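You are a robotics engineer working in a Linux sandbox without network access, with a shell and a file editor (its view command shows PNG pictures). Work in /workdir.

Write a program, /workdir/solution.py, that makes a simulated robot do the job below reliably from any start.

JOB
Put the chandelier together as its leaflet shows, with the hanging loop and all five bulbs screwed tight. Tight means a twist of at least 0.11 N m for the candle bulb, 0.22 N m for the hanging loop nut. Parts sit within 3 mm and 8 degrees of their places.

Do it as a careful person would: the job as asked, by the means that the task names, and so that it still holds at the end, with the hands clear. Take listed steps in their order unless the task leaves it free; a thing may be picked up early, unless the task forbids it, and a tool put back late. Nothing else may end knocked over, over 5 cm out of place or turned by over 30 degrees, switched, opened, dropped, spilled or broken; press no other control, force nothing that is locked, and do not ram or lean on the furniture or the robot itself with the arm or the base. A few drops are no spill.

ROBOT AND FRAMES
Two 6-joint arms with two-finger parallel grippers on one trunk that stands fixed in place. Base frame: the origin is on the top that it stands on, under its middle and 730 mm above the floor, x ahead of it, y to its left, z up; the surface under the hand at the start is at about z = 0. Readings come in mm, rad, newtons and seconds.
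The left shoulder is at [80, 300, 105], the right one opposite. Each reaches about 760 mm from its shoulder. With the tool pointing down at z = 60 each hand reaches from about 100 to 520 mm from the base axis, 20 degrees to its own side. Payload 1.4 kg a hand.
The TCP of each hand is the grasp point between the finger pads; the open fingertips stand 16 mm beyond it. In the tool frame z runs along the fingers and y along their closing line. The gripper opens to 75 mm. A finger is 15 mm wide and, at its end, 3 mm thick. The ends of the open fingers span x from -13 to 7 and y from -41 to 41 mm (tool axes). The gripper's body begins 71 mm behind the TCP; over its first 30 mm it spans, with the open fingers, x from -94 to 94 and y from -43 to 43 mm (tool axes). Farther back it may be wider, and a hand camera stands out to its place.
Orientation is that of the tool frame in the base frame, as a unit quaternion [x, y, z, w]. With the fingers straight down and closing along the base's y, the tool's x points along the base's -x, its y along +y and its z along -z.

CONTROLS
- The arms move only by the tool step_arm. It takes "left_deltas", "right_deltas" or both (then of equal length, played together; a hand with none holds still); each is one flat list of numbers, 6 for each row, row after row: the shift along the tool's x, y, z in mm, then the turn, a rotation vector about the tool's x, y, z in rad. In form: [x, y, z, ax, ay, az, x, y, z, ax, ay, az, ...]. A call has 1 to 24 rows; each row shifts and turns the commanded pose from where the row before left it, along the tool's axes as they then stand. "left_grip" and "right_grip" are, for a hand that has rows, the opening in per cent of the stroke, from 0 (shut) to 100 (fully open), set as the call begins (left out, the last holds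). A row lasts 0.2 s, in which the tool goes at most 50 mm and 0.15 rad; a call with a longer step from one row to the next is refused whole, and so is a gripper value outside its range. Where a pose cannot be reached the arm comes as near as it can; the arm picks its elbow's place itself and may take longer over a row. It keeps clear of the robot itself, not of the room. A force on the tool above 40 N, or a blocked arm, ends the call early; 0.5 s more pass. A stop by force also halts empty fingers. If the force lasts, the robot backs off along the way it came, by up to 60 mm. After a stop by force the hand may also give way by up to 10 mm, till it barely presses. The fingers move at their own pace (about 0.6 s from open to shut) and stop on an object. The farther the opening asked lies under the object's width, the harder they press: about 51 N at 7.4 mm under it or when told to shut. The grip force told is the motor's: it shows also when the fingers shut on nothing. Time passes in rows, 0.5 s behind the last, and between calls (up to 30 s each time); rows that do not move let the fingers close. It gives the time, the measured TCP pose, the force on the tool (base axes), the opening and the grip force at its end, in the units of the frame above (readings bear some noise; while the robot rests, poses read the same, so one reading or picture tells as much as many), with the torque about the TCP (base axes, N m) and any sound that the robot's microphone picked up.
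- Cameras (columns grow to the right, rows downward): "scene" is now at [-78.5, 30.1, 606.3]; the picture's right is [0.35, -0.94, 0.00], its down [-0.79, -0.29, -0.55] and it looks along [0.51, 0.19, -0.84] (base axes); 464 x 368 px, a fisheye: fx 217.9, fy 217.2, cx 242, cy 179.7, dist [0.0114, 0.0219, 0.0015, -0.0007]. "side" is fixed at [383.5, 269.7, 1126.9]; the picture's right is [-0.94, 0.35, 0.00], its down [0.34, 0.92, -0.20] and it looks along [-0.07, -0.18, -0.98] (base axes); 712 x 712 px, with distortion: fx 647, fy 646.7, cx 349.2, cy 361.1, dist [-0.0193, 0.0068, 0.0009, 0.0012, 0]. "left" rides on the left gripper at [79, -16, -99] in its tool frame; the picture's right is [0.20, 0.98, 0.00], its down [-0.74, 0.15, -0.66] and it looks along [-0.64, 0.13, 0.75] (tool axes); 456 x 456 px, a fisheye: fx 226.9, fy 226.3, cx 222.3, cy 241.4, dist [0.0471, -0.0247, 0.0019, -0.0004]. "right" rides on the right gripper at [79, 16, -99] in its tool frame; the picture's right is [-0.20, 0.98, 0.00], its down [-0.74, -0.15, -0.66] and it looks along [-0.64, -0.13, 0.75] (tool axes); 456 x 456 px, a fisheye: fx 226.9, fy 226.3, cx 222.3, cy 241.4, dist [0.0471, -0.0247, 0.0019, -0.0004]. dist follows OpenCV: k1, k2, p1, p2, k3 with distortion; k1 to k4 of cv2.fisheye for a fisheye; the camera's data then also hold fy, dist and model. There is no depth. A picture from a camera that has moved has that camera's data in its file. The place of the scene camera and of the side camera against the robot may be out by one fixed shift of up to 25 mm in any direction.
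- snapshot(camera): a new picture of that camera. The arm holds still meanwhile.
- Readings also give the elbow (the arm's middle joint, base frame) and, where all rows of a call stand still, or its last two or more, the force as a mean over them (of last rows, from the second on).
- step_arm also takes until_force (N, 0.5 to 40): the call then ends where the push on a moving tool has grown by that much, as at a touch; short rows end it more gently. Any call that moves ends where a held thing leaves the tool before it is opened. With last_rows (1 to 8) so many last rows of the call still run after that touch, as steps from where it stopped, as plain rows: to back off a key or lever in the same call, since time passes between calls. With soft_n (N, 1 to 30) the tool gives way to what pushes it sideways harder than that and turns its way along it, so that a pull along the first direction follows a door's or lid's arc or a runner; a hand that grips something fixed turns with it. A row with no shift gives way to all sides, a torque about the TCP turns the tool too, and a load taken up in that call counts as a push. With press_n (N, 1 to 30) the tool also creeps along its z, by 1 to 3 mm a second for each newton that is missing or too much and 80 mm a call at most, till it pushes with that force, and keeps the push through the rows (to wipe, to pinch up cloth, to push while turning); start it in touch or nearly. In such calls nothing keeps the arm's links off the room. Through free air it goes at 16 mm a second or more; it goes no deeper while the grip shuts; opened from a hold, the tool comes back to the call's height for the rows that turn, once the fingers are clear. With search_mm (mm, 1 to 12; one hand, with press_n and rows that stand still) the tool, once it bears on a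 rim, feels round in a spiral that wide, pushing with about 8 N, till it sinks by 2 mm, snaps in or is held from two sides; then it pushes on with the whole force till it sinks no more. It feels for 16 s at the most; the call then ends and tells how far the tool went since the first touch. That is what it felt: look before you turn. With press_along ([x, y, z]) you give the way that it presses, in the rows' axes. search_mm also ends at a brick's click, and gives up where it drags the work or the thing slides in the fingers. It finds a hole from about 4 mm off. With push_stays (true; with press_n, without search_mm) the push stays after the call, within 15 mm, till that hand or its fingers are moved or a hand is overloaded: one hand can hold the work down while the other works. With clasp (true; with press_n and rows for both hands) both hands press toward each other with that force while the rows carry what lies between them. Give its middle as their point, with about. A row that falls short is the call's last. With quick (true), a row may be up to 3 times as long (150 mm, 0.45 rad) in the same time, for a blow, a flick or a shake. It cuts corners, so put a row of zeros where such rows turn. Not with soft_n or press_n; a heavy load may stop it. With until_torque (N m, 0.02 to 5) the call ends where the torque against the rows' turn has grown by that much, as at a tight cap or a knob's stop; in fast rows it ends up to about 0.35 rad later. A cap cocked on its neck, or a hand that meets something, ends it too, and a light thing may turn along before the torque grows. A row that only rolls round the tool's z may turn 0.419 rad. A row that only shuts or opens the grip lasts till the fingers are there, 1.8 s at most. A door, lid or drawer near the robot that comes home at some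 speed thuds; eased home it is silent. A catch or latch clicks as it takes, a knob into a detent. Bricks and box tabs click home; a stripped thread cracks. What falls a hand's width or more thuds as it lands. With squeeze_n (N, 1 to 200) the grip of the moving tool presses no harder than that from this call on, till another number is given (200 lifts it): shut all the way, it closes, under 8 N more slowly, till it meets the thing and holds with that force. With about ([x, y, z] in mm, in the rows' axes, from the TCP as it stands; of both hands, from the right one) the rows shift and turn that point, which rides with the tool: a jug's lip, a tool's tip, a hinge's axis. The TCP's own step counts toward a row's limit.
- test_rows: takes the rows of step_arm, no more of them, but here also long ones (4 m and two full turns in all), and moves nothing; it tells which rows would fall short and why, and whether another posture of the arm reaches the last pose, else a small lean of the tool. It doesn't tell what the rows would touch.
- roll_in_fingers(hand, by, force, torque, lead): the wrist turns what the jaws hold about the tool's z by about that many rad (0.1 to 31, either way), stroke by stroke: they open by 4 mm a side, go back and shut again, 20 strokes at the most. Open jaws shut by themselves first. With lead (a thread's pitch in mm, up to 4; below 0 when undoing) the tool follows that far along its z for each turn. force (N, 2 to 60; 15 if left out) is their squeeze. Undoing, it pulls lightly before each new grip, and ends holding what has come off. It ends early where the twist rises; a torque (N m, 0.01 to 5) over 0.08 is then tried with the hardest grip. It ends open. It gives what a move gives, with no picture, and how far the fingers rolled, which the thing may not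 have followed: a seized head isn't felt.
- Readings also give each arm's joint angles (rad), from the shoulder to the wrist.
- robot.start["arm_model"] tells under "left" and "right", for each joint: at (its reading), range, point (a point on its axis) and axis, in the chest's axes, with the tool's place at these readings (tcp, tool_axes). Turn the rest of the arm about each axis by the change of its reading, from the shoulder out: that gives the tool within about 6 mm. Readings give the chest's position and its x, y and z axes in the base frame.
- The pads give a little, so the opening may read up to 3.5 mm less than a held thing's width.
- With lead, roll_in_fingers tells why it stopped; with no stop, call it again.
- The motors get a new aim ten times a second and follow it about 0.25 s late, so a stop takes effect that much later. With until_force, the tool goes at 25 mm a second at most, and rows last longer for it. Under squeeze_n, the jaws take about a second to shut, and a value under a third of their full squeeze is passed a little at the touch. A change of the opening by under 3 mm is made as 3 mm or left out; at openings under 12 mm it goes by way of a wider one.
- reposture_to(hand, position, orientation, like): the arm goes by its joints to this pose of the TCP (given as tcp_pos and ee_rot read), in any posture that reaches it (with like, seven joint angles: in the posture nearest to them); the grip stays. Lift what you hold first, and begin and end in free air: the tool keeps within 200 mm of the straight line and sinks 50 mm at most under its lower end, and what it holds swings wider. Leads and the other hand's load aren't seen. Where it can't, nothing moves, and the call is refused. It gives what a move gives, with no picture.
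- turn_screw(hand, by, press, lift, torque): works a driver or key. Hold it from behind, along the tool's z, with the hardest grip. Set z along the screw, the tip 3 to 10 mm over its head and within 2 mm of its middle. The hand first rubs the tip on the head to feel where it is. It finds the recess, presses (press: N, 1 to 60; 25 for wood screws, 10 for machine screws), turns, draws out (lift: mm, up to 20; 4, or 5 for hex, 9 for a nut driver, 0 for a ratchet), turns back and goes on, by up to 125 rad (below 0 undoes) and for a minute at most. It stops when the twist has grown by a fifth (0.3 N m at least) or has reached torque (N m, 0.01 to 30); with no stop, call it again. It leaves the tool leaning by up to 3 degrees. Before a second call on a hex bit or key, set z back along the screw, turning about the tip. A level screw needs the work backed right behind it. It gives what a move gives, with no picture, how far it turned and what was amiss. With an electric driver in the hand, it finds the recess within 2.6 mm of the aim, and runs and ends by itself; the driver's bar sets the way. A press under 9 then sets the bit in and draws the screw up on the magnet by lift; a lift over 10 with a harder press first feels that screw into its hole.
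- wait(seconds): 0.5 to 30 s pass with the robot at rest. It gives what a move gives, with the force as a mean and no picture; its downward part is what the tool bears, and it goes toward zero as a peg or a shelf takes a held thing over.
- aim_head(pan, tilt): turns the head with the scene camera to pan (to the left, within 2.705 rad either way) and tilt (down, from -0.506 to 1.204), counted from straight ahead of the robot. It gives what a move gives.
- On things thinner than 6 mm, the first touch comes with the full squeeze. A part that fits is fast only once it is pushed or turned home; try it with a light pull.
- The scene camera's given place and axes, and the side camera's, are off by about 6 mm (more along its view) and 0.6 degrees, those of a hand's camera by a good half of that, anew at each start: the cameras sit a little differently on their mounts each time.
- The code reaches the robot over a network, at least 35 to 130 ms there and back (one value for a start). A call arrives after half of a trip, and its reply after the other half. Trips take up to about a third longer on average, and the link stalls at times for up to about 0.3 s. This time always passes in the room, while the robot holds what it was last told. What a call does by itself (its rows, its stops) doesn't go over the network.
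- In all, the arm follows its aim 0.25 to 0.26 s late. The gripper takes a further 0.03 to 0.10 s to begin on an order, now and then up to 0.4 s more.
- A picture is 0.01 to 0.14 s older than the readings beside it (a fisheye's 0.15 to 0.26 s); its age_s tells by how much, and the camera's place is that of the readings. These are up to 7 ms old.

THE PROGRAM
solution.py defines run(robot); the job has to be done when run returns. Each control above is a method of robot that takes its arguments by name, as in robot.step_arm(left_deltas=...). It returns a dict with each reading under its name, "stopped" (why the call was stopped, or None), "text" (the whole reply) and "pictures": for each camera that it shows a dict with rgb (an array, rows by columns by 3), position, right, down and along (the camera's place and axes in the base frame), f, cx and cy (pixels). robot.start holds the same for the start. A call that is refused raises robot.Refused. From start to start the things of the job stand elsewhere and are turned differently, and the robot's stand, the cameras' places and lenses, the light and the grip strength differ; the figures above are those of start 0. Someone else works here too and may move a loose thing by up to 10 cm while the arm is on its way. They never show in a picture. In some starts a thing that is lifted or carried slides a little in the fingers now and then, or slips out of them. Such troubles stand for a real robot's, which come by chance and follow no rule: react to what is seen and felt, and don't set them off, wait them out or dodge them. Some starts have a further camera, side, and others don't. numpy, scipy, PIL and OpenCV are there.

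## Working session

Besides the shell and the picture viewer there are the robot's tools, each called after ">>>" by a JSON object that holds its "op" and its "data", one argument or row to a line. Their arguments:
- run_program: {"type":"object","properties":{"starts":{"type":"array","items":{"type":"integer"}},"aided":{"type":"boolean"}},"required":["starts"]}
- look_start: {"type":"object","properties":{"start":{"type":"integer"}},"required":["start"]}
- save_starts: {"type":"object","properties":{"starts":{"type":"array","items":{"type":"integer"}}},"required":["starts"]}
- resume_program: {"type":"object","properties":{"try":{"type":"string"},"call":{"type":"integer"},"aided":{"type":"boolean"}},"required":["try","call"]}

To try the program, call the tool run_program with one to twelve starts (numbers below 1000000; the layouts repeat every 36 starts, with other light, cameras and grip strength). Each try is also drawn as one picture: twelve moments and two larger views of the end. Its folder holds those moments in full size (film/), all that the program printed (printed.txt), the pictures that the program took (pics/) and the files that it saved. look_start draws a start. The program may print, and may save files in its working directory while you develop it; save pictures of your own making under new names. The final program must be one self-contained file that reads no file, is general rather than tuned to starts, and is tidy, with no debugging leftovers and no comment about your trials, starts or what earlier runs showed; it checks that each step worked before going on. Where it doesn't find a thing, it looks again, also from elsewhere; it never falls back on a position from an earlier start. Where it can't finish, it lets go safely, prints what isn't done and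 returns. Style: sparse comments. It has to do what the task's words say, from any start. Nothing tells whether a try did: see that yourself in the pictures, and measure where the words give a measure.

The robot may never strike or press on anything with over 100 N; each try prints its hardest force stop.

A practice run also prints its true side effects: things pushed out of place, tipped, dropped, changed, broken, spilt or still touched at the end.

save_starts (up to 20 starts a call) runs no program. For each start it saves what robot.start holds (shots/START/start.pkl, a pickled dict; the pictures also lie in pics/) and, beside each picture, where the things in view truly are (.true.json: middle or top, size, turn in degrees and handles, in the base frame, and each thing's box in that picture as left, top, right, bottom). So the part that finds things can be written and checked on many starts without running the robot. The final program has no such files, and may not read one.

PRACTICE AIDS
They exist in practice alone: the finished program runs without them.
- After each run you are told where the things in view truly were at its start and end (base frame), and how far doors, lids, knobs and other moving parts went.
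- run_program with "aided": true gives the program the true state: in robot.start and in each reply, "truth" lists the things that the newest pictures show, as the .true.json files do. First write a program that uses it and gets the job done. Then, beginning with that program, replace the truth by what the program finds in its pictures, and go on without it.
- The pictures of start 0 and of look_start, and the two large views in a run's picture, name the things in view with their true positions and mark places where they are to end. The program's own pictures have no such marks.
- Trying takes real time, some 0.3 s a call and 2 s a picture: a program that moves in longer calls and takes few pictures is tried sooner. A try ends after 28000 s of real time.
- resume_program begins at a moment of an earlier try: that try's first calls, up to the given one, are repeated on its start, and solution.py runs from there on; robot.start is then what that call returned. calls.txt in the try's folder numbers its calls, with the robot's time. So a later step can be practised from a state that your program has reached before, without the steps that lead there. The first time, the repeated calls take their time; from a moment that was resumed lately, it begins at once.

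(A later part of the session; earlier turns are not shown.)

```bash
cd /workdir && cat src/h_plan.py src/i_bench.py
```

```text
# ---------------------------------------------------------------- choosing grips

# Per kind: the squeeze, and where the pads may close on it (height, width there, cost).
HOLDS = {"foot": (18, [(7, 54, 0)]), "vase": (15, [(15, 43.8, 0)]), "ball": (15, [(17, 38.4, 0)]),
         "neck": (15, [(6.5, 32, 0)]), "loop": (25, [(RING_HEIGHT, 37.2, 0), (12, 25.8, 0), (6, 25.8, 0.3)]),
         "cup": (10, [(9.5, 52, 0)]), "sleeve": (9, [(12, 25, 0), (28, 25, 0), (44, 25, 0)]),
         "bulb": (18, [(43, 35, 0), (34, 34.4, 0.8), (52, 34, 0.8)])}
PADS = [((-4, 0, 2), 0), ((-1.5, 0, 8), 0.3), ((2, 0, 12.5), 0.9), ((1.5, 0, 15), 3)]
TILTS = np.radians(np.arange(-120, 121, 7.5))
HEADING_STEP = np.pi / 18
HEADINGS = turn(2, np.arange(36) * HEADING_STEP)
HOVER, WIDE, NARROW = 9.0, 16.0, 8.0


def hold_at(height, tilt, pad=PADS[0][0]):
    """The tool's pose in a part's frame, with the pads at this height on its axis."""
    return tool_pose((0, 0, height), 0, tilt) @ shift(-np.array(pad))


class Grips:
    """The ways to hold a kind of part, before it is turned about its axis."""

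    def __init__(self, kind):
        self.squeeze, places = HOLDS[kind]
        ways = [(hold_at(h, tilt, pad), width, cost + extra)
                for (h, width, cost), (pad, extra), tilt in itertools.product(places, PADS, TILTS)]
        if kind == "loop":
            ring = shift(0, 0, RING_HEIGHT)
            ways += [(ring @ turn(0, skew) @ inverse(ring) @ hold, width, cost + 0.8)
                     for hold, width, cost in ways if width > 30 and 0 < cost < 1 for skew in (-0.6, -0.3, 0.3, 0.6)]
        ways = [w for w in ways if self.is_clean(kind, *w[:2])]
        self.poses, self.widths, self.costs = map(np.array, zip(*ways))
        self.sides = np.arange(36) % 18 == 0 if kind == "loop" else np.ones(36, bool)

    @staticmethod
    def is_clean(kind, hold, width):
        """Whether the fingers touch the part nowhere else."""
        points = apply(inverse(hold), SKINS[kind])
        return min(t.distance(points).min() for t in hand_things(EYE, width + 5)) > 1


def widened(width, extra):
    return np.minimum(width + extra, STROKE)


GRIPS = {kind: Grips(kind) for kind in SHAPES}


def effort(arm, tools, things, opening, wanted=True):
    """The cost of each tool pose: infinite if out of reach or blocked, nought if there is room to spare."""
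    cost = np.full(tools.shape[:-2], np.inf)
    for value in np.unique(opening):
        ok = wanted & (opening == value) & (cost > 0)
        balls = hand_balls(arm.side, value)
        ok[ok] = (tools[ok][:, 2] @ np.insert(balls[:, :3], 3, 1, axis=1).T - balls[:, 3]).min(1) > -1.5
        qs, room = arm.joints(tools[ok])
        ok[ok] = room > 0.04
        qs, room = qs[room > 0.04], room[room > 0.04]
        gap = arm.clearance(qs, things, value)
        cramped = np.maximum(7 - gap, 0) ** 2 / 8
        strained = np.maximum(0.22 - room, 0) ** 2 * 100 + qs[:, 4:] ** 2 @ [0.15, 0.06]
        cost[ok] = np.where(gap > 0.8, cramped + strained, np.inf)
    return cost


def flips(kind, pose):
    """The poses that look just like this one."""
    middle = shift(SHAPES[kind].centre)
    return [pose] + [pose @ middle @ FLIP @ inverse(middle)] * (kind in ("sleeve", "ball"))


class Seat:
    """Where a part goes: its pose on a base when home, and how far above that it first meets the base."""

    def __init__(self, kind, base, local, depth=0.0):
        self.kind, self.base, self.local, self.depth = kind, base, local, depth
        self.screwed = kind in ("loop", "bulb") and base.kind == "frame"
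        self.sides = GRIPS[kind].sides | (local[2, 2] > 0.9)

    def pose(self, height=0.0):
        return shift(0, 0, height) @ self.base.pose @ self.local

    @property
    def mouth(self):
        return self.pose(self.depth)


def swing_counts(free):
    """For each heading, how many steps the tool can turn clockwise from it."""
    count, run = np.zeros(free.shape, int), free
    for k in range(1, free.shape[-1] // 2 + 4):
        run = run & np.roll(free, k, -1)
        count += run
    return count


def seat_efforts(arm, seat, holds, widths, things, wanted=True):
    """For each hold and heading: the cost of putting the part on, and the height at which to let go."""
    opening = widened(np.max(widths), NARROW)
    turned = HEADINGS @ holds[:, None]
    cost = effort(arm, seat.pose(seat.depth + HOVER) @ turned, things, opening, wanted & seat.sides)
    if seat.screwed:
        lower = effort(arm, seat.pose(seat.depth - 3) @ turned, things, opening, cost < np.inf)
        swing = swing_counts(lower < 4)
        short = np.where(swing >= 3, np.maximum(10 - swing, 0) ** 2 / 10, np.inf)
        return np.maximum(cost, lower) + short, np.full(cost.shape, seat.depth - 3)
    best, release = np.full(cost.shape, np.inf), np.zeros(cost.shape)
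    for height in np.linspace(max(seat.depth - 12, 0), 0, int(seat.depth / 12) + 1):
        cost = np.maximum(cost, effort(arm, seat.pose(height) @ turned, things, opening, cost < best))
        total = cost + (height / 25) ** 2
        release[total < best] = height
        best = np.minimum(best, total)
    return best, release


def pick_efforts(arm, kind, pose, things, wanted):
    """For each grip and side: the cost of taking the part so, and the opening to come with."""
    grips = GRIPS[kind]
    tools = pose @ HEADINGS @ grips.poses[:, None]
    openings, wanted = [widened(grips.widths[:, None], extra) for extra in (WIDE, NARROW)], wanted[:, None] & grips.sides
    wide = effort(arm, tools, things, openings[0], wanted)
    narrow = effort(arm, tools, things, openings[1], wanted & (wide > 1.5))
    return np.minimum(wide, narrow) + grips.costs[:, None], np.where(wide <= narrow, *openings)


def way_out(arm, tool, things, opening, cargo=(), lengths=(6, 14, 26, 42)):
    """The direction in which the tool best leaves this pose, and the room on that way."""
    back = -tool[:3, 2]
    ways = np.vstack([UP, unit(UP + back), back, *(unit(HEADINGS[::3, :3, 0] + UP * rise) for rise in (1.7, 0.35))])
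    qs, room = arm.joints(shift(ways[:, None] * np.array(lengths)[:, None]) @ tool)
    gap = arm.clearance(qs, things, opening, cargo).reshape(room.shape)
    gap = np.where(room > 0.02, np.minimum(gap, 5), -9).min(1)
    best = (gap - 0.02 * np.arange(len(ways))).argmax()
    return ways[best], gap[best]


class Pick:
    """A way to take up a part that is taken to have this pose, and the seat that it is to go to."""

    def __init__(self, cost, arm, part, pose, hold, width, opening, seat):
        self.cost, self.arm, self.part, self.pose = cost, arm, part, pose
        self.hold, self.width, self.opening, self.seat = hold, width, opening, seat

    def find_ways(self, things):
        """Works out the ways in and out; tells whether there are any."""
        tool, kind = self.pose @ self.hold, self.part.kind
        self.way_in, room_in = way_out(self.arm, tool, things, self.opening)
        others = [t for t in things if t is not self.part]
        self.way_up, room_up = way_out(self.arm, tool, others, self.width, apply(inverse(self.hold), SKINS[kind]))
        return room_in > 0.3 and room_up > -1


def cheapest(picks):
    return min(filter(None, picks), key=lambda p: p.cost, default=None)


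def best_pick(arm, part, seat, things, onward):
    """The cheapest pick, given the onward cost of each grip; None if there is none."""
    grips, options = GRIPS[part.kind], []
    for pose in flips(part.kind, part.pose):
        cost, opening = pick_efforts(arm, part.kind, pose, things, onward < np.inf)
        cost += onward[:, None]
        for g, side in zip(*np.unravel_index(np.argsort(cost, None)[:12], cost.shape)):
            if cost[g, side] < np.inf:
                hold = HEADINGS[side] @ grips.poses[g]
                options.append(Pick(cost[g, side], arm, part, pose, hold, grips.widths[g], opening[g, side], seat))
    return next((p for p in sorted(options, key=lambda p: p.cost) if p.find_ways(things)), None)


def vantage(arm, target, across, things, ranges=(170, 230, 300), rises=(0.15, 0.5)):
    """A tool pose from which the camera sees the target well, looking along the level direction across."""
    bearing, far, rise, aside, tilt = np.array(list(itertools.product(
        np.arange(24) * np.pi / 12, ranges, rises, (-0.6, 0, 0.6), (0.25, 0.55, 0.85)))).T
    eyes = target + far[:, None] * unit(np.stack([-np.cos(bearing), -np.sin(bearing), rise], 1))
    tools = tool_pose(eyes, bearing + aside, tilt) @ shift(-arm.mount[:3, 3])
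    tools = np.concatenate([arm.tool[None], tools])
    qs, room = arm.joints(tools)
    cameras = tools @ arm.mount
    sight = target - cameras[:, :3, 3]
    cost = norm(sight, axis=1) / (abs(unit(sight[:, :2]) @ across[:2]) + 0.01) + 25 * abs(qs - arm.posture).max(1)
    cost[0] *= 0.8
    ok = np.flatnonzero((room > 0.06) & (angle_between(sight, cameras[:, :3, 2]) < 0.8))
    ok = ok[arm.clearance(qs[ok], things, STROKE) > 18]
    probes = target + np.outer([-22, -8, 6, 20], UP) + np.outer([10, -10, 10, -10], np.cross(UP, across))
    best = (np.inf, None)
    for k in ok[np.argsort(cost[ok])]:
        if cost[k] > best[0]:
            break
        eye = cameras[k, :3, 3]
        near = probes + 32 * unit(eye - probes)
        hidden = np.any([t.hides(near, eye, -2) for t in things + hand_things(tools[k], STROKE)], 0)
        best = min(best, (cost[k] * (1 + 2 * hidden.mean()), k), key=lambda b: b[0])
    return None if best[1] is None else tools[best[1]]


# ---------------------------------------------------------------- looking round

# Survey poses: reach from the shoulder, bearing toward the middle, height, tilt, roll and turn of the lean.
HIGH_VIEWS = [(230, 45, 290, 42, 0, 0), (330, 15, 300, 50, 0, 30), (330, 15, 300, 50, 75, 0), (330, 50, 310, 50, -50, -25)]
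LOW_VIEWS = [(200, 60, 175, 12, 0, 0), (200, 20, 170, 5, 0, 0), (200, -20, 170, 5, 0, 0), (200, -55, 170, 5, 0, 0),
             (350, -20, 180, 18, 0, 0), (350, 10, 200, 25, 0, 0), (400, -10, 200, 30, 86, 0), (280, 10, 200, 20, -86, 0)]
FAR_VIEWS = [(430, 5, 220, 35, 0, 0), (430, -30, 200, 30, 0, 0), (420, 35, 320, 55, 0, 0)]
PARKED = (220, -15, 280, 42, 0, 0)


def survey_pose(side, reach, bearing, height, tilt, roll, lean):
    bearing, roll, lean = -SIDES[side] * np.radians([bearing, roll, lean])
    point = shoulder(side) * [1, 1, 0] + [reach * np.cos(bearing), reach * np.sin(bearing), height]
    return tool_pose(point, bearing + lean, np.radians(tilt), roll)


class Bench:
    """What the robot knows of the work top, and how it looks and gets about there."""

    def __init__(self, robot):
        self.arms = {side: Arm(robot, side) for side in SIDES}
        self.est = Estimate(self.arms)
        self.frame, self.board = self.est.frame, self.est.board
        self.loose, self.furniture, self.stand = [], [], None
        for side in SIDES:
            view = View(robot.start["pictures"][side])
            self.tint(self.arms[side], view)
            self.est.find_mount(side, view)
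        self.robot_things = [Thing(MAST, EYE, margin=8)] + [
            Thing(STAND, shift(shoulder(side) * [1, 1, 0]), margin=3) for side in SIDES]

    def other(self, arm):
        return self.arms["left" if arm.side == "right" else "right"]

    def things(self, arm=None, without=None):
        """All that an arm has to keep clear of."""
        out = self.robot_things + self.furniture + self.loose + list(self.est.mounted)
        if self.board in self.est.landmarks:
            out += [self.frame, *self.est.jig, *(Thing(shape, self.board.pose) for shape in NEIGHBOUR)]
        elif self.est.landmarks:
            out += [self.frame, *(Thing(shape, shift(self.frame.pose[:3, 3] - (25, 40, 0))) for shape in NEIGHBOUR)]
        if arm:
            out += self.other(arm).body(margin=22)
        return [t for t in out if t is not without]

    def allow_touch(self, depth):
        """Lets the fingers graze the board and the loose parts."""
        for thing in (*self.loose, *self.est.jig):
            thing.margin = {"slab": -1.5 - depth, "peg": -depth / 4}.get(thing.kind, -depth)

    def cargo(self, arm):
        part = self.est.part
        return apply(inverse(arm.tool) @ part.pose, SKINS[part.kind][::2]) if self.est.holder == arm.side else ()

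    def go(self, arm, tool, opening=None):
        """Takes the tool to a pose round all that is in the way."""
        goal, room = arm.joints(tool)
        if room < 0:
            raise Stuck("out of reach")
        self.make_room(arm, goal)
        route = arm.route(goal, self.things(arm), self.cargo(arm), opening)
        if route is None and self.park(self.other(arm)):
            route = arm.route(goal, self.things(arm), self.cargo(arm), opening)
        if route is None:
            raise Stuck("no free way")
        options = {} if opening is None else {arm.side + "_grip": 100 * opening / STROKE}
        if not arm.move(route, 30 if self.est.holder == arm.side else 42, **options):
            raise Stuck("the arm was stopped")
        self.est.set()

    def make_room(self, arm, postures, margin=25):
        if arm.clearance(postures, self.other(arm).body(), table=False).min() < margin:
            self.park(self.other(arm))

    @staticmethod
    def parking(arm):
        return arm.joints(survey_pose(arm.side, *PARKED))[0]

    def park(self, arm):
        """Tells whether the arm moved."""
        goal = self.parking(arm)
        route = abs(goal - arm.posture).max() > 0.15 and arm.route(goal, self.things(arm), self.cargo(arm))
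        return bool(route) and arm.move(route)

    def snap(self, arm):
        view = arm.snap()
        view.other_arm = self.other(arm).body()
        self.est.travel(arm.side)
        self.est.pose_view(view)
        self.tint(arm, view)
        return view

    @staticmethod
    def tint(arm, view):
        """Gives a view its camera's colour of the work top."""
        if len(arm.woods) < 12 and (wood := view.wood_colour()) is not None:
            arm.woods.append(wood)
        view.wood = np.median(arm.woods, 0) if arm.woods else USUAL_WOOD

    def track(self, view):
        """Takes in a picture. Tells whether it shows the followed part where it was thought to be."""
        est, others = self.est, self.loose + self.furniture

        def lacks(fit, shape, least, points):
            share, count = fit.support(shape)
            return share < least and count > points

        fit = est.trial(view, others)
        if lacks(fit, FRAME, 0.42, 100) or lacks(fit, BOARD, 0.2, 150):
            before = est.x.copy(), est.cov.copy()
            for remedy in range(3):
                est.doubt_arm(view.side, 5 * (remedy == 0))
                est.doubt(self.frame, 10 * (remedy == 1))
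                if remedy == 2:
                    self.seek_frame(view)
                again = est.trial(view, others)
                note("retry", remedy, fit.support(FRAME), again.support(FRAME), fit.support(BOARD), again.support(BOARD))
                if again.support(FRAME)[0] > 0.45 or again.support()[0] > fit.support()[0] + 0.15:
                    fit = again
                    break
            else:
                est.cov = before[1]
                est.set(before[0])
                est.pose_view(view)
                return False
        if est.part and est.holder != "frame" and lacks(fit, est.part.shape, 0.3, 25):
            before = est.cov.copy()
            est.doubt_part(5, 0.25)
            again = est.trial(view, others)
            note("retry part", fit.support(est.part.shape), again.support(est.part.shape))
            if lacks(again, est.part.shape, max(fit.support(est.part.shape)[0] + 0.13, 0.36), 25):
                est.cov = before
            else:
                fit = again
        est.accept(view, fit)
        record(self, view, fit)
        return est.part is not None and not lacks(fit, est.part.shape, 0.27, -1)

    def look(self, arm):
        return self.track(self.snap(arm))

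    def seek_frame(self, view):
        plan = Plan([view], np.array([18.0, 45, 75, 110, 140]))
        spots = plan_points(0)
        allowed = (spots[..., 0] > 170) & (spots[..., 0] < 620) & (abs(spots[..., 1]) < 380)
        place = plan.best_place(FRAME, [BRONZE, BLACK], BOARD_TOP, np.arange(18) * np.pi / 45, allowed, (8, 20))
        if self.frame in self.est.landmarks:
            known = self.est.x[Estimate.PLACES["frame"]][2]
            place[2] = known + wrap((place[2] - known) * 5) / 5
        self.est.put(self.frame, place, 20)
        self.stand = None

    def survey_views(self, poses, scatter=0.0):
        for arm in self.arms.values():
            for pose in poses:
                tool = survey_pose(arm.side, *(pose + scatter * RANDOM.normal(0, (25, 8, 4, 2, 8, 8))))
                q, room = arm.joints(tool)
                if room > 0.01 and arm.clearance(q, self.things(arm), STROKE)[0] > 20:
                    self.go(arm, tool, STROKE)
                    yield self.snap(arm)
            self.park(arm)

    def recall(self, views):
        """Goes through earlier pictures again."""
        now = {side: (arm.q, arm.strain, arm.opening) for side, arm in self.arms.items()}
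        for view in views:
            arm = self.arms[view.side]
            arm.q, arm.strain, arm.opening = view.state
            view.wood = np.median(arm.woods, 0)
            self.est.travel(view.side)
            self.track(view)
        for side, arm in self.arms.items():
            arm.q, arm.strain, arm.opening = now[side]
            self.est.travel(side)

    def survey(self):
        """Calibrates the arms on the frame and the board, and finds the parts."""
        for arm in self.arms.values():
            raised = arm.joints(shift(0, 0, 25) @ arm.tool)[0]
            arm.move([raised, self.parking(arm)])
        views = []
        for view in itertools.chain(self.survey_views(HIGH_VIEWS), self.survey_views(LOW_VIEWS)):
            if not views:
                self.seek_frame(view)
            self.track(view)
            views.append(view)
        self.furniture = [find_leaflet(views, [self.frame])]
        self.furniture[0].margin = 10
        plan = Plan(views, np.array([24.0]), [self.frame])
        near = norm(plan_points(0) - self.frame.pose[:3, 3], axis=-1) < 200
        self.est.put(self.board, plan.best_place(BOARD, [PINE], BOARD_TOP, np.linspace(-0.3, 0.3, 31), near), 4)
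        self.recall(views)
        self.find_loose(views, False)
        return views

    def find_loose(self, views, tumbled):
        """Keeps the loose parts that still show in these views, and searches for the others."""
        known = [self.frame, *self.furniture, *self.est.mounted]
        for part in list(self.loose):
            others = known + [p for p in self.loose if p is not part]
            score, found = best_fit(part.kind, [part.pose], nearest_views(views, part.centre, others, 4), others)
            part.pose = found.pose
            if score < 0.33:
                self.loose.remove(part)
        known += self.loose
        wanted = {kind: count - sum(t.kind == kind for t in known) for kind, count in COUNTS.items()}
        self.loose += find_parts(views, self.board, {k: n for k, n in wanted.items() if n > 0}, known, tumbled)
```

```bash
cd /workdir && cat src/c_parts.py src/e_model.py; cat dev/r_full.py dev/r_a.py dev/hooks.py dev/mk.sh
```

```text
# ---------------------------------------------------------------- the chandelier and its jig

BRONZE, BLACK, STEEL, BRASS, CREAM, GLASS, WALNUT, GREEN, PINE, PLY, GREY, PAPER, SHADE = range(13)
BOARD_TOP = 12.0
ARM_SPAN = 122.0
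SOCKET_TOP, COLLAR_TOP, HUB_TOP, STEM_TOP, HOLDER_TOP = 140.0, 80.0, 76.0, 206.0, 16.2

HUB = Lathe([(0, 10.6), (12.4, 19), (23.9, 35), (30, 48), (30, 68.5), (19, 76), (0, 76)], BRONZE)
STEM = Lathe([(0, 76), (4.8, 76), (4.8, 204.5), (3.5, 206), (0, 206)], STEEL)
SOCKET = Lathe([(0, 80), (9.8, 80), (9.8, 140), (7.5, 140), (5.5, 138), (5.5, 128), (0, 128)], BLACK)
COLLAR = Lathe([(0, 69.5), (4.7, 69.5), (14, 76.3), (14, 80), (0, 80)], BRONZE)
BOW = Tube([(29.2, 59.6), (36.8, 61.5), (44.3, 61.5), (51.1, 55.6), (55.3, 44), (59.6, 29.9), (66, 17.1), (73.8, 8.1),
            (83.7, 4.3), (94.6, 4.1), (105.1, 8.2), (113.6, 17.2), (119.4, 30.6), (121.9, 45.7), (122, 70)], 3.9, BRONZE)
FRAME = Group([(HUB, EYE), (STEM, EYE),
               (Group([(SOCKET, shift(ARM_SPAN, 0, 0)), (COLLAR, shift(ARM_SPAN, 0, 0)), (BOW, EYE)], 5), EYE)])

NUT = Lathe([(5.1, 0), (12.9, 0), (12.9, 17.8), (0, 17.8), (0, 15), (5.1, 15)], BRONZE)
RING = Lathe([(16.1 + 2.5 * np.cos(a), 2.5 * np.sin(a)) for a in np.arange(10) * np.pi / 5], BRONZE)
RING_HEIGHT = 35.7
SHAPES = {
    "foot": Lathe([(5.3, 0), (27, 0), (27, 9), (11, 16), (5.3, 16)], BRASS),
    "vase": Lathe([(5.3, 0), (12.4, 0), (19.6, 5.9), (22, 15), (20.2, 25), (16.2, 36), (10.9, 50), (5.3, 50)], WALNUT),
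    "ball": Lathe([(5.5, 0)] + [(19.2 * np.cos(a), 17 + 19.2 * np.sin(a)) for a in np.linspace(-1.087, 1.087, 11)]
                  + [(5.5, 34)], GREEN),
    "neck": Lathe([(5.3, 0), (16, 0), (16, 8.5), (12.5, 11.9), (8.7, 15), (5.3, 15)], BRASS),
    "loop": Group([(NUT, EYE), (RING, shift(0, 0, RING_HEIGHT) @ turn(1, np.pi / 2))]),
    "cup": Lathe([(10.8, 0), (13.7, 0), (26, 4.7), (26, 14), (25, 14), (25, 5.3), (14, 2.7), (10.8, 2.7)], BRASS),
    "sleeve": Lathe([(10.8, 0), (12.5, 0), (12.5, 56), (10.8, 56)], CREAM),
    "bulb": Group([(Lathe([(0, -1), (2, -1), (5.4, 1), (5.4, 11), (0, 11)], STEEL), EYE),
                   (Lathe([(0, 11), (9.1, 11), (11, 15), (14.7, 24), (16.9, 34), (17.5, 44), (16.3, 54), (14.1, 64),
                           (10.1, 74), (5.3, 83), (1.7, 87.2), (0, 87.2)], GLASS), EYE)]),
}

SKINS = {kind: skin(shape) for kind, shape in SHAPES.items()}
COUNTS = {"foot": 1, "vase": 1, "ball": 1, "neck": 1, "loop": 1, "cup": 5, "sleeve": 5, "bulb": 5}
FINISHES = {"foot": [BRASS], "vase": [WALNUT], "ball": [GREEN], "neck": [BRASS], "loop": [BRONZE],
            "cup": [BRASS], "sleeve": [CREAM], "bulb": [GLASS]}

BOARD_SIZE = np.array([169.5, 420.0])
PEGS = [(Lathe([(7.2, 0), (14, 0), (14, 16.2), (7.2, 16.2)], PINE),
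         [(120, -215), (120, -295), (120, -375), (45, -255), (45, -335)]),
        (Lathe([(0, 0), (4, 0), (4, 10), (0, 10)], PINE), [(-40, -215), (-40, -295), (-40, -375), (-120, -255)]),
        (Lathe([(0, 0), (8.6, 0), (8.6, 14), (0, 14)], PINE),
         [(-50.5, 250), (-50.5, 315), (-50.5, 380), (-121, 285), (-121, 350)]),
        (Lathe([(0, 0), (12.8, 0), (12.8, 8), (8, 8), (8, 14), (0, 14)], PINE),
         [(35, 290), (35, 375), (120, 205), (120, 290), (120, 375)])]
BOARD = Group([(box((*-BOARD_SIZE, -BOARD_TOP), (*BOARD_SIZE, 0), PLY), EYE)]
              + [(peg, shift(x, y, 0)) for peg, spots in PEGS for x, y in spots])

# A higher bench with things on it stands beyond the board's left end.
NEIGHBOUR = [box((-150, 538, 0), (700, 900, 145), PINE), box((-150, 630, 0), (700, 900, 380), PINE)]
LEAFLET = Block([(x, y, z) for y in (-210, 210) for x, z in ((0, 0), (0, 5), (150, 265), (158, 262), (200, 0))], PAPER)

# Sections of a finger: z, its span in x, its outer face, and its inner face at both ends of the span.
FINGER_SECTIONS = [(16, -4.7, 6.2, 3.6, 0, 0), (0.7, -18.2, 5.2, 4.1, 0, 0.1), (-47, -58.9, 7.6, 21.4, 2.6, 1.1),
                   (-62, -80, 5.9, 24, 3.9, 2)]
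FINGERS = {sign: Group([(Block([(x, sign * y, z) for z, x0, x1, outer, y0, y1 in pair
                                for x, y in ((x0, y0), (x0, outer), (x1, y1), (x1, outer))], GREY), EYE)
                        for pair in zip(FINGER_SECTIONS, FINGER_SECTIONS[1:])]) for sign in (1, -1)}
PALM = Group([(box((-94, -62, -70), (8, 62, -60), GREY), EYE), (box((-88, -46, -92), (3, 46, -70), GREY), EYE),
              (Lathe([(0, -200), (31, -200), (31, -92), (0, -92)], GREY), shift(-44, 0, 0))])


UPPER_ARM, FOREARM, WRIST = rod(38, -35, 300, GREY), rod(38, -35, 285, GREY), rod(52, -110, 35, GREY)
CAMERA = Group([(rod(18, -130, -95, GREY), shift(86, 0, 0)), (Tube([(-20, -126), (80, -126)], 14, GREY), EYE)])
STAND = Group([(box((-34, -101, 0), (40, 101, 18), GREY), EYE), (rod(42, 0, 140, GREY), EYE)])
MAST = Lathe([(0, 0), (70, 0), (70, 50), (42, 140), (42, 700), (0, 700)], GREY)


def hand_things(tool, opening, margin=0.0):
    fingers = [Thing(FINGERS[sign], tool @ shift(0, sign * opening / 2, 0), margin=margin) for sign in (1, -1)]
    return fingers + [Thing(PALM, tool, margin=margin)]


def camera_place(side):
    return np.array([86.0, -17.0 * SIDES[side], -110.0])


def hand_balls(side, opening):
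    """Balls (x, y, z, radius) that cover a hand; those far from the fingertips have room to spare."""
    finger = [(14, 1.8, [-4, 0, 4.5]), (8, 2.1, [-9, -3, 3.5]), (0, 2.4, [-15.5, -9, -3, 3.5]),
              (-10, 4.2, [-22, -14, -6, 2]), (-21, 6.2, [-30, -20, -10, 0]), (-34, 8.5, [-39, -26, -14, -2]),
              (-48, 11, [-49, -34, -19, -4]), (-62, 13, [-80, -62, -44, -25, -6])]
    balls = [(x, s * (opening / 2 + r), z, r) for s in (1, -1) for z, r, xs in finger for x in xs]
    balls += [(x, y, -76, 18) for x in (-78, -56, -32, -8) for y in (-46, -23, 0, 23, 46)]
    balls += [(-44, 0, z, 36) for z in (-115, -150, -185)]
    balls += [(x, -10 * SIDES[side], -126, 12) for x in (5, 25, 45, 65)] + [(*camera_place(side), 24)]
    return np.array(balls, float)


LINK_BALLS = {1: [(0, 0, z, 45) for z in (130, 200, 264)],
              2: [(245 * t, 0, 60 * t, 45) for t in (0.25, 0.5, 0.75, 1)],
              3: [(40, 0, -35, 38), (40, 0, -74, 38), (0, 0, -50, 40)]}


# ---------------------------------------------------------------- what the arms truly do

ZERO, SAG, PLAY, BASE, MOUNT, LOCAL = (slice(6 * i, 6 * i + 6) for i in range(6))
USUAL_ERRORS = np.r_[[0] * 6, 0, 1, 2, 6, 13, 20, -3.5, -1, -0.6, -1.6, -2, -2, 0, 0, 0, 0, -10, 0, [0] * 12] / 1000
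ERROR_SPREAD = np.r_[0.018, 0.015, 0.022, 0.035, 0.04, 0.05, 1e-5, 0.001, 0.003, 0.005, 0.008, 0.02, [0.001] * 6,
                     2.5, 2.5, 2.5, [0.009] * 3, 3, 3, 8, [0.006] * 3, 0.001, 0.001, 0.0012, 0.002, 0.002, 0.002]
MASSES = [(1, 1.3, (0, 0, 132)), (2, 1.0, (122, 0, 30)), (3, 0.45, (0, 0, -44)), (4, 0.35, (0, 0, 0)),
          (5, 0.75, (-9, 0, -76))]


def load(side, q):
    """The torque of gravity on each joint, in N m."""
    poses = link_poses(side, q)
    torque = np.zeros(6)
    for link, mass, centre in MASSES:
        for j in range(link + 1):
            arm = apply(poses[link], centre) - poses[j][:3, 3]
            torque[j] += np.cross(arm, -0.00981 * mass * UP) @ poses[j][:3, AXES[j]]
    return torque


def about(pivot, point):
    """Converts a shift of pivot and a turn about it into those of point."""
    out = np.eye(6)
    out[:3, 3:] = np.cross(point - pivot, np.eye(3))
    return out


class ArmModel:
    """Maps joint readings to true poses, given the arm's errors."""

    def __init__(self, side, mount):
        self.side, self.told_mount = side, mount
        self.errors = USUAL_ERRORS.copy()
        self.q, self.strain, self.opening = np.zeros(6), np.zeros(6), 75.0

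    @property
    def base(self):
        pivot = shift(shoulder(self.side) * [1, 1, 0])
        return pivot @ twist(self.errors[BASE]) @ inverse(pivot)

    @property
    def mount(self):
        return self.told_mount @ twist(self.errors[MOUNT])

    @property
    def posture(self):
        """The true joint angles."""
        return self.q + self.deviation(self.q, self.strain)

    @property
    def tool(self):
        return self.base @ forward(self.side, self.posture)

    def deviation(self, q, strain):
        e = self.errors
        return e[ZERO] + e[SAG] * load(self.side, q) + e[PLAY] * strain + e[LOCAL]

    def joints(self, tool):
        return solve_joints(self.side, inverse(self.base) @ tool, self.errors[ZERO])

    def rates(self, point):
        """How a point that rides on the tool shifts and turns with each error."""
        J = about(forward(self.side, self.q)[:3, 3], point) @ jacobian(self.side, self.q)
        return np.hstack([J, J * load(self.side, self.q), J * self.strain,
                          about(shoulder(self.side) * [1, 1, 0], point), np.zeros((6, 6)), J])

    def body(self, q=None, margin=0.0):
        """The arm as things."""
        poses = self.base @ np.array(link_poses(self.side, self.posture if q is None else q))
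        placed = [(UPPER_ARM, poses[1]), (FOREARM, poses[2] @ turn(1, 1.331)), (WRIST, poses[3] @ shift(22, 0, 0)),
                  (CAMERA, poses[6] @ shift(camera_place(self.side) * [0, 1, 0]))]
        return [Thing(*p, margin=margin) for p in placed] + hand_things(poses[6], self.opening, margin)


class Estimate:
    """A Kalman filter over both arms' errors and the poses of the frame, the board and one part."""
    PLACES = {"left": slice(0, 36), "right": slice(36, 72), "frame": slice(72, 75), "board": slice(75, 78),
              "part": slice(78, 84)}
    SIZE = 84

    def __init__(self, models):
        self.models = models
        self.frame, self.board = Thing(FRAME, EYE, "frame", 1.5), Thing(BOARD, EYE, "board")
        self.landmarks, self.last, self.mounted = [], {}, {}
        self.jig = {Thing(shape, T, *(("peg", 0.0) if k else ("slab", -1.5))): T for k, (shape, T, _) in enumerate(BOARD.members)}
        self.part, self.holder, self.anchor = None, None, EYE
        self.cov = np.diag(np.r_[ERROR_SPREAD, ERROR_SPREAD, [1, 1, 0.01] * 2, np.ones(6)] ** 2)
        self.set(np.r_[USUAL_ERRORS, USUAL_ERRORS, np.zeros(12)])

    def set(self, x=None):
        self.x = self.x if x is None else x
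        for side, model in self.models.items():
            model.errors = self.x[self.PLACES[side]]
        for thing in (self.frame, self.board):
            u, v, yaw = self.x[self.PLACES[thing.kind]]
            thing.pose = shift(u, v, BOARD_TOP) @ turn(2, yaw)
        for base, riders in ((self.frame, self.mounted), (self.board, self.jig)):
            for thing, place in riders.items():
                thing.pose = base.pose @ place
        if self.part:
            self.part.pose = self.carrier() @ moved(self.part, self.anchor, self.x[self.PLACES["part"]])

    def carrier(self):
        if self.holder in self.models:
            return self.models[self.holder].tool
        return self.frame.pose if self.holder else EYE

    def find_mount(self, side, view):
        """Finds from the fingers' silhouettes how a camera sits on its hand."""
        model, k = self.models[side], np.arange(self.SIZE)[self.PLACES[side]][MOUNT]
        hand = hand_things(EYE, model.opening)

        def terms_at(x, reach, spacing):
            view.pose, terms = model.told_mount @ twist(x), []
            for finger in hand[:2]:
                edges = Edges(view, finger, reach, hand, spacing)
                edges.crease |= finger.hides(view.eye + 2.5 * (edges.points + edges.normals - view.eye), view.eye, -0.2)
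                edges.strength[edges.crease] = 0
                terms.append((edges, -edges.rates(view.eye) @ np.kron(np.eye(2), view.pose[:3, :3])))
            return terms

        fit = max((Fit(terms_at, self.cov[np.ix_(k, k)], 30, 0.15) for _ in range(3)), key=Fit.support)
        self.x[k], self.cov[np.ix_(k, k)] = fit.x, np.linalg.inv(fit.info)
        self.set()

    def doubt_arm(self, side, times):
        k = np.arange(self.SIZE)[self.PLACES[side]][LOCAL]
        self.cov[k, k] += (times * ERROR_SPREAD[LOCAL]) ** 2

    def put(self, thing, place, mm):
        self.x[self.PLACES[thing.kind]] = place
        self.set()
        self.doubt(thing, mm)
        if thing not in self.landmarks:
            self.landmarks.append(thing)

    def doubt(self, thing, mm):
        """Allows for a landmark having moved by about so much."""
        k = self.PLACES[thing.kind]
        self.cov[k, k] += np.diag([mm, mm, mm / (150 if thing is self.frame else 400)]) ** 2

    def follow(self, part, holder=None, mm=2.0, rad=0.06):
        """Tracks this part from now on: at rest, in a hand or on the frame."""
        k = self.PLACES["part"]
        self.part, self.holder = part, holder
        self.x[k] = self.cov[k] = self.cov[:, k] = 0
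        self.cov[k, k] = np.eye(6) * 1e-8
        if part:
            self.anchor = inverse(self.carrier()) @ part.pose
            self.doubt_part(mm, rad)

    def doubt_part(self, mm, rad):
        k = self.PLACES["part"]
        self.cov[k, k] += freedom(self.part.kind, inverse(self.carrier()) @ self.part.pose, mm, rad)

    def travel(self, side):
        """The part of an arm's error that depends on its posture fades as it moves."""
        q = self.models[side].q
        keep = np.exp(-norm(q - self.last.get(side, q)) / 0.6 - 0.03)
        self.last[side] = q
        k = np.arange(self.SIZE)[self.PLACES[side]][LOCAL]
        self.x[k] *= keep
        self.cov[k] *= keep
        self.cov[:, k] *= keep
        self.cov[k, k] += (1 - keep ** 2) * ERROR_SPREAD[LOCAL] ** 2
        self.set()

    def pose_view(self, view):
        model = self.models[view.side]
        tool = model.tool
        view.pose = tool @ model.mount
        view.blockers = hand_things(tool, model.opening) + view.other_arm

    def part_rates(self):
        rates = np.zeros((6, self.SIZE))
        rates[:, self.PLACES["part"]] = np.kron(np.eye(2), self.carrier()[:3, :3])
        if self.holder in self.models:
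            rates[:, self.PLACES[self.holder]] = self.models[self.holder].rates(self.part.centre)
        elif self.holder:
            rates[:, self.PLACES["frame"]] = about(self.frame.pose[:3, 3], self.part.centre)[:, [0, 1, 5]]
        return rates

    def terms(self, view, others, reach, spacing):
        self.pose_view(view)
        arm, tracked = self.PLACES[view.side], self.landmarks + [self.part] * bool(self.part)
        others = [t for t in (*tracked, *self.mounted, *others) if t is not self.board]
        camera = np.zeros((6, self.SIZE))
        camera[:, arm] = self.models[view.side].rates(view.eye)
        camera[:, arm][:, MOUNT] = np.kron(np.eye(2), view.pose[:3, :3])
        terms = []
        for thing in tracked:
            edges = Edges(view, thing, reach, others + list(self.jig) * (thing is self.part), spacing)
            rates = -edges.rates(view.eye) @ camera
            if thing is self.part:
                rates += edges.rates(thing.centre) @ self.part_rates()
            else:
                rates[:, self.PLACES[thing.kind]] = edges.rates(thing.pose[:3, 3])[:, [0, 1, 5]]
            terms.append((edges, rates))
        return terms

    def trial(self, view, others=()):
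        """Fits the landmarks and the part to a picture, without taking the result over."""
        start, cov = self.x.copy(), self.cov

        def terms_at(x, reach, spacing):
            self.set(start + x)
            return self.terms(view, others, reach, spacing)

        spreads = [np.percentile(((r @ cov) * r).sum(1), 80) for e, r in terms_at(0, 0.5, 12) if e.count]
        fit = Fit(terms_at, cov, np.clip(2.5 * np.sqrt(max(spreads, default=0)) + 1.5, 2.5, 24), 0.5)
        self.set(start)
        self.pose_view(view)
        return fit

    def accept(self, view, fit):
        self.set(self.x + fit.x)
        cov = np.linalg.inv(fit.info)
        self.cov = (cov + cov.T) / 2
        self.pose_view(view)


def work(b,first=0,only=None,limit=1e9):
    dead=set()
    for k,seat in enumerate(b.order):
        if k<first or only and k not in only or (seat.kind in INSPECTED and 'column' in dead): continue
        if LOG['clock']>limit: break
        b.at=k; checkpoint(b,'SEAT %d %s'%(k,seat.kind))
        if not b.fill(seat):
            note('FAILED',k,seat.kind); dead.add('column' if seat.kind in INSPECTED else seat.kind+str(k))
            try: b.free_hands()
            except Stuck as e: note('free_hands',e)
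            if len(dead)>2: break
    b.free_hands(); checkpoint(b,'END')
def guarded(robot,f):
    import traceback
    robot=Proxy(robot); LOG['save']=True
    try: f(robot)
    except Exception: traceback.print_exc(file=sys.stdout)
def fresh(robot):
    b=Job(robot); b.survey(); b.order=b.seats(); note('found',{k:n for k in COUNTS if (n:=sum(p.kind==k for p in b.loose))!=COUNTS[k]}); return b
def run(robot):
    global ATTEMPTS; ATTEMPTS=2
    s=start_no()
    guarded(robot,lambda r: work(fresh(r),only=[0,1,2,3,4] if s<22 else [[5,6,10,11,15,16],[7,8,12,13,17,18],[5,9,10,14,15,19],[6,9,11,14,16,19]][s-22],limit=800))
# development hooks: appended after the source
import pickle,io,time,os,sys
np.set_printoptions(precision=2,suppress=True,linewidth=170)
LOG=dict(calls=0,views=0,clock=0,t0=time.process_time())
def note(*a):
    def f(x):
        if isinstance(x,(float,np.floating)): return '%.2f'%x
        if isinstance(x,tuple): return '('+' '.join(map(f,x))+')'
        return str(x)
    line=' '.join([f"[{LOG['calls']} {LOG['clock']:.0f}s]",*map(f,a)])
    with open('log.txt','a') as out: print(line,file=out)
    if a[0] in ('FAILED',): print(line,flush=True)
def _static():
    out={}
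    def add(name,s):
        out[name]=s
        if isinstance(s,Group):
            for i,(m,_,_) in enumerate(s.members): add(f'{name}.{i}',m)
    for k,v in list(globals().items()):
        if isinstance(v,(Lathe,Tube,Block,Group)) and k.isupper(): add(k,v)
    for k,v in SHAPES.items(): add('S'+k,v)
    for k,v in FINGERS.items(): add(f'F{k}',v)
    return out
STATIC=_static(); IDS={id(v):k for k,v in STATIC.items()}
class _P(pickle.Pickler):
    def persistent_id(s,o):
        if isinstance(o,Proxy): return 'robot'
        if isinstance(o,type) and globals().get(o.__name__) is o and o.__module__==Thing.__module__: return 'C:'+o.__name__
        return IDS.get(id(o))
def dump(o,path):
    with open(path,'wb') as f: _P(f).dump(o)
def undump(path,robot=None):
    class U(pickle.Unpickler):
        def persistent_load(s,k): return robot if k=='robot' else globals()[k[2:]] if k.startswith('C:') else STATIC[k]
    with open(path,'rb') as f: return U(f).load()
def slim(view):
    v=View.__new__(View); v.__dict__={k:x for k,x in view.__dict__.items() if k!='chances'}; return v
def start_no(): return int(os.getcwd().split('start')[-1].split('_')[0])
def record(bench,view,fit):
    if not LOG.get('save'): return
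    est=bench.est; LOG['views']+=1; n=LOG['calls']
    v=slim(view); v.rgb=cv2.imencode('.png',view.rgb)[1]
    sup={k:fit.support(s) for k,s in (('frame',FRAME),('board',BOARD),('part',est.part.shape if est.part else HUB))}
    with open('views.pkl','ab') as f: _P(f).dump(dict(n=n,view=v,part=est.part,frame=est.frame,mounted=list(est.mounted),loose=bench.loose,sup=sup,x=est.x))
class Proxy:
    def __init__(s,robot): s._r=robot; s.start=robot.start; s.Refused=robot.Refused
    def __getattr__(s,name):
        f=getattr(s._r,name)
        def call(**k):
            r=f(**k); LOG['calls']+=1; LOG['clock']=r.get('clock',LOG['clock'])
            if name!='snapshot':
                with open('texts.txt','a') as out: print(LOG['calls'],name,{a:b for a,b in k.items() if 'deltas' not in a},r.get('text'),file=out)
            if r.get('stopped'): note('STOPPED',name,r['stopped'])
            for l in r.get('text','').splitlines():
                if name!='snapshot' and not l.startswith(('left_','right_','clock','chest','head')) and 'joints allow' not in l and not l.startswith('stop'): note('TEXT',l[:200])
            return r
        return call
def _key(r): return '%.1f %s'%(r['clock'],np.round(r['right_joint angles'][:2]+r['left_joint angles'][:2],2).tolist())
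def checkpoint(job,label=''):
    for a in job.arms.values(): a.reply={k:v for k,v in a.reply.items() if k!='pictures'}
    dump(job,f"ck_{LOG['calls']}.pkl"); note('checkpoint',label,'cpu %.0f'%(time.process_time()-LOG['t0']))
def resume(robot,*options):
    """options: (run, call, clock); the one whose clock fits is taken"""
    run,call,_=min(options,key=lambda o:abs(o[2]-robot.start['clock'])); print('resumed',run,call,robot.start['clock'])
    LOG['calls']=call; b=undump(f'/workdir/runs/{run}/ck_{call}.pkl',robot)
    fixup(b,run)
    return b
def fixup(b,run):
    b.__dict__.setdefault('stand',None)
    for a in b.arms.values(): a.__dict__.setdefault('unsure',np.zeros(6,bool)); a.__dict__.setdefault('squeeze',200)
    if int(run[:3])<20:
        for p in b.loose:
            if p.kind=='loop': p.pose=p.pose@turn(2,-np.pi/2)
        for k,t in enumerate(b.est.jig): t.kind='peg' if k else 'slab'
    return b
_move=Arm.move
def _traced(self,postures,speed=40.0,free=True,**o):
    p0,a0,b0=self.posture,self.aim.copy(),self.band.copy(); n=LOG['calls']; r=_move(self,postures,speed,free,**o); g=np.array(postures[-1])
    e=offset(self.base@forward(self.side,g),self.tool); f=lambda x:' '.join('%5.0f'%v for v in x*1000)
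    with open('moves.txt','a') as out: print('%4d %s v%2.0f %s| q %s | go %s | miss %s | lag %s | band %s | mm %s'%(LOG['calls'],self.side[0],speed,'F' if free else 'c',' '.join('%5.2f'%v for v in g),f(g-p0),f(self.posture-g),f(self.aim-self.q),' '.join('%2.0f'%v for v in b0*1000),e[:3].round(1)),self.reply.get(self.side+'_ft_force'),file=out)
    return r
Arm.move=_traced
#!/bin/sh
# dev build: source + hooks + the given run() file
cd /workdir && cat src/*.py dev/hooks.py dev/r_full.py "$1" > solution.py && python3 -m py_compile solution.py && rm -rf __pycache__
```

```bash
cd /workdir && cat src/a_geometry.py | head -170; cat dev/show.py dev/big.py dev/strokes.py dev/t44.py
```

```text
"""Assembles the chandelier with two soft arms, guided by the hand cameras.

Known shapes are fitted to edges in the pictures. This calibrates the arms, finds the
parts, and lines a held part up with its seat. Lengths are mm and angles rad.
"""
import itertools
from collections import namedtuple
from functools import cached_property

import cv2
import numpy as np
from scipy.spatial import ConvexHull
from scipy.spatial.transform import Rotation

cv2.setNumThreads(1)

# ---------------------------------------------------------------- geometry

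UP = np.array([0.0, 0.0, 1.0])
EYE = np.eye(4)
norm = np.linalg.norm


def unit(v):
    v = np.asarray(v, float)
    return v / (norm(v, axis=-1, keepdims=True) + 1e-12)


def wrap(angle):
    return (angle + np.pi) % (2 * np.pi) - np.pi


def turn(axis, angle):
    """Rotation about coordinate axis 0, 1 or 2, as a pose; angle may be an array."""
    angle = np.asarray(angle, float)
    T = np.tile(EYE, angle.shape + (1, 1))
    i, j = (axis + 1) % 3, (axis + 2) % 3
    T[..., i, i] = T[..., j, j] = np.cos(angle)
    T[..., j, i] = np.sin(angle)
    T[..., i, j] = -T[..., j, i]
    return T


def shift(x, y=None, z=None):
    p = np.asarray(x, float) if y is None else np.stack(np.broadcast_arrays(x, y, z), -1)
    T = np.tile(EYE, p.shape[:-1] + (1, 1))
    T[..., :3, 3] = p
    return T


def inverse(T):
    out = np.zeros_like(T)
    out[..., :3, :3] = np.swapaxes(T[..., :3, :3], -1, -2)
    out[..., :3, 3] = -np.einsum("...ji,...j->...i", T[..., :3, :3], T[..., :3, 3])
    out[..., 3, 3] = 1
    return out


def apply(T, points):
    return np.asarray(points, float) @ T[:3, :3].T + T[:3, 3]


def twist(x):
    """The pose with shift x[:3] and rotation vector x[3:]."""
    T = shift(x[:3])
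    T[:3, :3] = cv2.Rodrigues(np.array(x[3:6], float))[0]
    return T


def untwist(T):
    return np.r_[T[:3, 3], Rotation.from_matrix(T[:3, :3]).as_rotvec()]


def nudged(T, x):
    """T shifted by x[:3] and turned about its own origin by x[3:], both in outer axes."""
    out = twist(np.r_[0, 0, 0, x[3:6]]) @ T
    out[:3, 3] = T[:3, 3] + x[:3]
    return out


def offset(A, B):
    """The x for which nudged(A, x) is B."""
    return np.r_[B[:3, 3] - A[:3, 3], Rotation.from_matrix(B[:3, :3] @ A[:3, :3].T).as_rotvec()]


def along(point, axis):
    """A pose at point with its z along axis and its x level."""
    z = unit(axis)
    x = np.cross(UP, z)
    x = unit(x) if norm(x) > 1e-6 else np.array([1.0, 0, 0])
    T = shift(point)
    T[:3, :3] = np.stack([x, np.cross(z, x), z], 1)
    return T


def angle_between(a, b):
    return np.arccos(np.clip(np.sum(unit(a) * unit(b), -1), -1, 1))


# ---------------------------------------------------------------- kinematics

SIDES = {"left": 1, "right": -1}
LOW = np.array([-2.5, -1.5, -1.5, -3.05, -1.5, -2.02])
HIGH = np.array([2.5, 2.0, 1.4, -0.07, 1.5, 2.02])
LINKS = [(0, 0, 0), (20, 0, 0), (0, 0, 264), (245, 0, 60), (0, 0, -74), (0, 0, 0)]
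AXES = [2, 1, 1, 1, 0, 2]
FLIP = turn(1, np.pi)
FLANGE = shift(-44, 0, -166.25) @ FLIP


def shoulder(side):
    return np.array([60.0, 300.0 * SIDES[side], 105.0])


def link_poses(side, q):
    """The poses of the six links and of the tool; q may hold many postures."""
    q = np.asarray(q, float)
    T, out = shift(shoulder(side)), []
    for i in range(6):
        T = T @ shift(LINKS[i]) @ turn(AXES[i], q[..., i])
        out.append(T)
    return out + [T @ FLANGE]


def forward(side, q):
    return link_poses(side, q)[-1]


def jacobian(side, q):
    poses = link_poses(side, q)
    axes = np.array([T[:3, a] for T, a in zip(poses, AXES)])
    arms = poses[-1][:3, 3] - np.array([T[:3, 3] for T in poses[:6]])
    return np.vstack([np.cross(axes, arms).T, axes.T])


def solve_joints(side, T, zero=0.0):
    """Joint angles for tool poses T, and how far each posture stays inside its limits."""
    W = T @ inverse(FLANGE)
    w = W[..., :3, 3] - shoulder(side)
    q1 = np.arctan2(w[..., 1], w[..., 0])
    M = turn(2, -q1) @ W
    q5 = np.arcsin(np.clip(-M[..., 1, 2], -1, 1))
    pitch = np.arctan2(M[..., 0, 2], M[..., 2, 2])
    q6 = np.arctan2(M[..., 1, 0], M[..., 1, 1])
    x = np.hypot(w[..., 0], w[..., 1]) - 20 + 74 * np.sin(pitch)
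    z = w[..., 2] + 74 * np.cos(pitch)
    fore = np.hypot(245, 60)
    c = (x * x + z * z - 264 ** 2 - fore ** 2) / (2 * 264 * fore)
    bend = np.arccos(np.clip(c, -1, 1))
    q2 = np.arctan2(x, z) - np.arctan2(fore * np.sin(bend), 264 + fore * np.cos(bend))
    q3 = bend - np.arctan2(245, 60)
    q = np.stack([q1, q2, q3, pitch - q2 - q3, q5, q6], -1)
    room = np.minimum(q - zero - LOW, HIGH - q + zero).min(-1)
    room = np.minimum(room, np.minimum(bend - 0.3, (np.hypot(w[..., 0], w[..., 1]) - 40) / 200))
    return q, room


def tool_pose(point, heading, tilt, roll=0.0):
    """The tool at point, leaning by tilt from straight down so as to point toward heading."""
    return shift(point) @ turn(2, heading) @ turn(1, -np.asarray(tilt)) @ turn(2, roll) @ FLIP


from rep import *
# show.py run start first last [half]
run,start,a,b=map(int,sys.argv[1:5]); half=float(sys.argv[5]) if len(sys.argv)>5 else 70
R=[r for r in records(run,start) if a<=r['n']<=b]; ims=[]; lab=[]
for r in R:
    v=opened(r); p=r['part']; th=[r['frame']]+[p]*bool(p); o=th+r['mounted']+r['loose']
    ims.append(draw(v,th,p.centre if p and half else None,half,size=320,others=o,spacing=4)); lab.append('%d %s f%.2f p%.2f'%(r['n'],v.side[0],r['sup']['frame'][0],r['sup']['part'][0]))
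montage(ims,min(5,len(ims)),'a',labels=lab)
from rep import *
# big.py half run:start:n ...
half=float(sys.argv[1]); ims=[]; lab=[]
for a in sys.argv[2:]:
    run,start,n=map(int,a.split(':')); r=[r for r in records(run,start) if r['n']==n][-1]
    v=opened(r); p=r['part']; th=[r['frame']]+[p]*bool(p); o=th+r['mounted']+r['loose']
    size=600; c=v.project(p.centre); h=half/norm(p.centre-v.eye)*227; s=size/(2*h)
    M=np.array([[-s,0,size/2+s*c[0]],[0,-s,size/2+s*c[1]]]); im=bright(cv2.warpAffine(v.rgb,M,(size,size),flags=cv2.INTER_CUBIC),.7)
    for t in th:
        P,N,cr,f=outline_in(v,t,o,2.5)
        for u in v.project(P)@M[:,:2].T+M[:,2]: cv2.circle(im,tuple(np.rint(u*8).astype(int)),10,(0,255,0),-1,cv2.LINE_AA,3)
    ims.append(im); lab.append(a)
montage(ims,min(3,len(ims)),'a',labels=lab)
import sys,glob,re
for d in sorted(glob.glob('/workdir/runs/%03d_start*'%int(sys.argv[1]))):
    if len(sys.argv)>2 and d.split('start')[-1] not in sys.argv[2:]: continue
    out=''
    for l in open(d+'/log.txt'):
        if 'SEAT' in l or 'END' in l or 'TROUBLE' in l:
            if '/' in out: print(d.split('start')[-1],out,l.strip()[:40] if 'TROUBLE' in l else '')
            out=l.split('SEAT')[-1].split('cpu')[0].strip()+': ' if 'SEAT' in l else ''
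        m=re.search(r'stroke (\w+) (\S+) height (\S+) dragged (\S+) (\w+) .*\] (\S+) (\S+)$',l)
        if m: out+='%s%s h%.1f m%s%s%s%s, '%('' if m[1]=='True' else '!',m[2] if m[1]!='True' else '/'+m[2].split('/')[1],float(m[3]),m[6].lstrip('0'),' D%s'%m[4] if abs(float(m[4]))>1.5 else '','' if m[5]=='True' else '?',' w%.0f'%float(m[7]) if abs(float(m[7])-25)>2 and abs(float(m[7])-33)>1.5 else '')
        m=re.search(r'regrip (\w)',l)
        if m: out+=m[1].upper()+' '
from rep import *
def theta(hold): return np.degrees(np.arctan2(hold[2,0],-hold[2,2]))
def job(run,start):
    b=fixup(undump(glob.glob(rundir(run,start)+'/ck_5[345].pkl')[0]),'%03d'%run); return b
def plan_all(b,kinds=None):
    for seat in b.seats():
        line=''; t=time.time(); part=None
        for detours in (True,True,True,False):
            if kinds and seat.kind not in kinds or not any(p.kind==seat.kind for p in b.loose): break
            try:
                for touch in (0,3,6):
                    b.allow_touch(touch); p=Planner(b).choose(seat,detours)
                    if p: break
                    line+=' touch'
                b.allow_touch(0)
                if not p: raise Stuck('')
            except Stuck as e: line+=' FAIL '+str(e); break
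            line+=' %s%s %.1f t%.0f'%(p.arm.side[0],'' if p.seat is seat else '>'+p.part.kind+('H' if p.seat.depth else 'U' if p.seat.local[2,2]>.9 else 'L'),p.cost,theta(p.hold))
            if p.seat is seat: part=p.part; break
            p.part.pose=p.seat.pose()
        part=part or next((x for x in b.loose if x.kind==seat.kind),None)
        if part: b.loose.remove(part)
        b.fix(part or Thing(SHAPES[seat.kind],EYE,seat.kind),seat)
        if line: print(seat.kind[:2]+line+' (%.0fs)'%(time.time()-t),end=' | ',flush=True)
    print()
if __name__=='__main__':
    for start in map(int,sys.argv[2:]):
        print('==',start); plan_all(job(int(sys.argv[1]),start))
```

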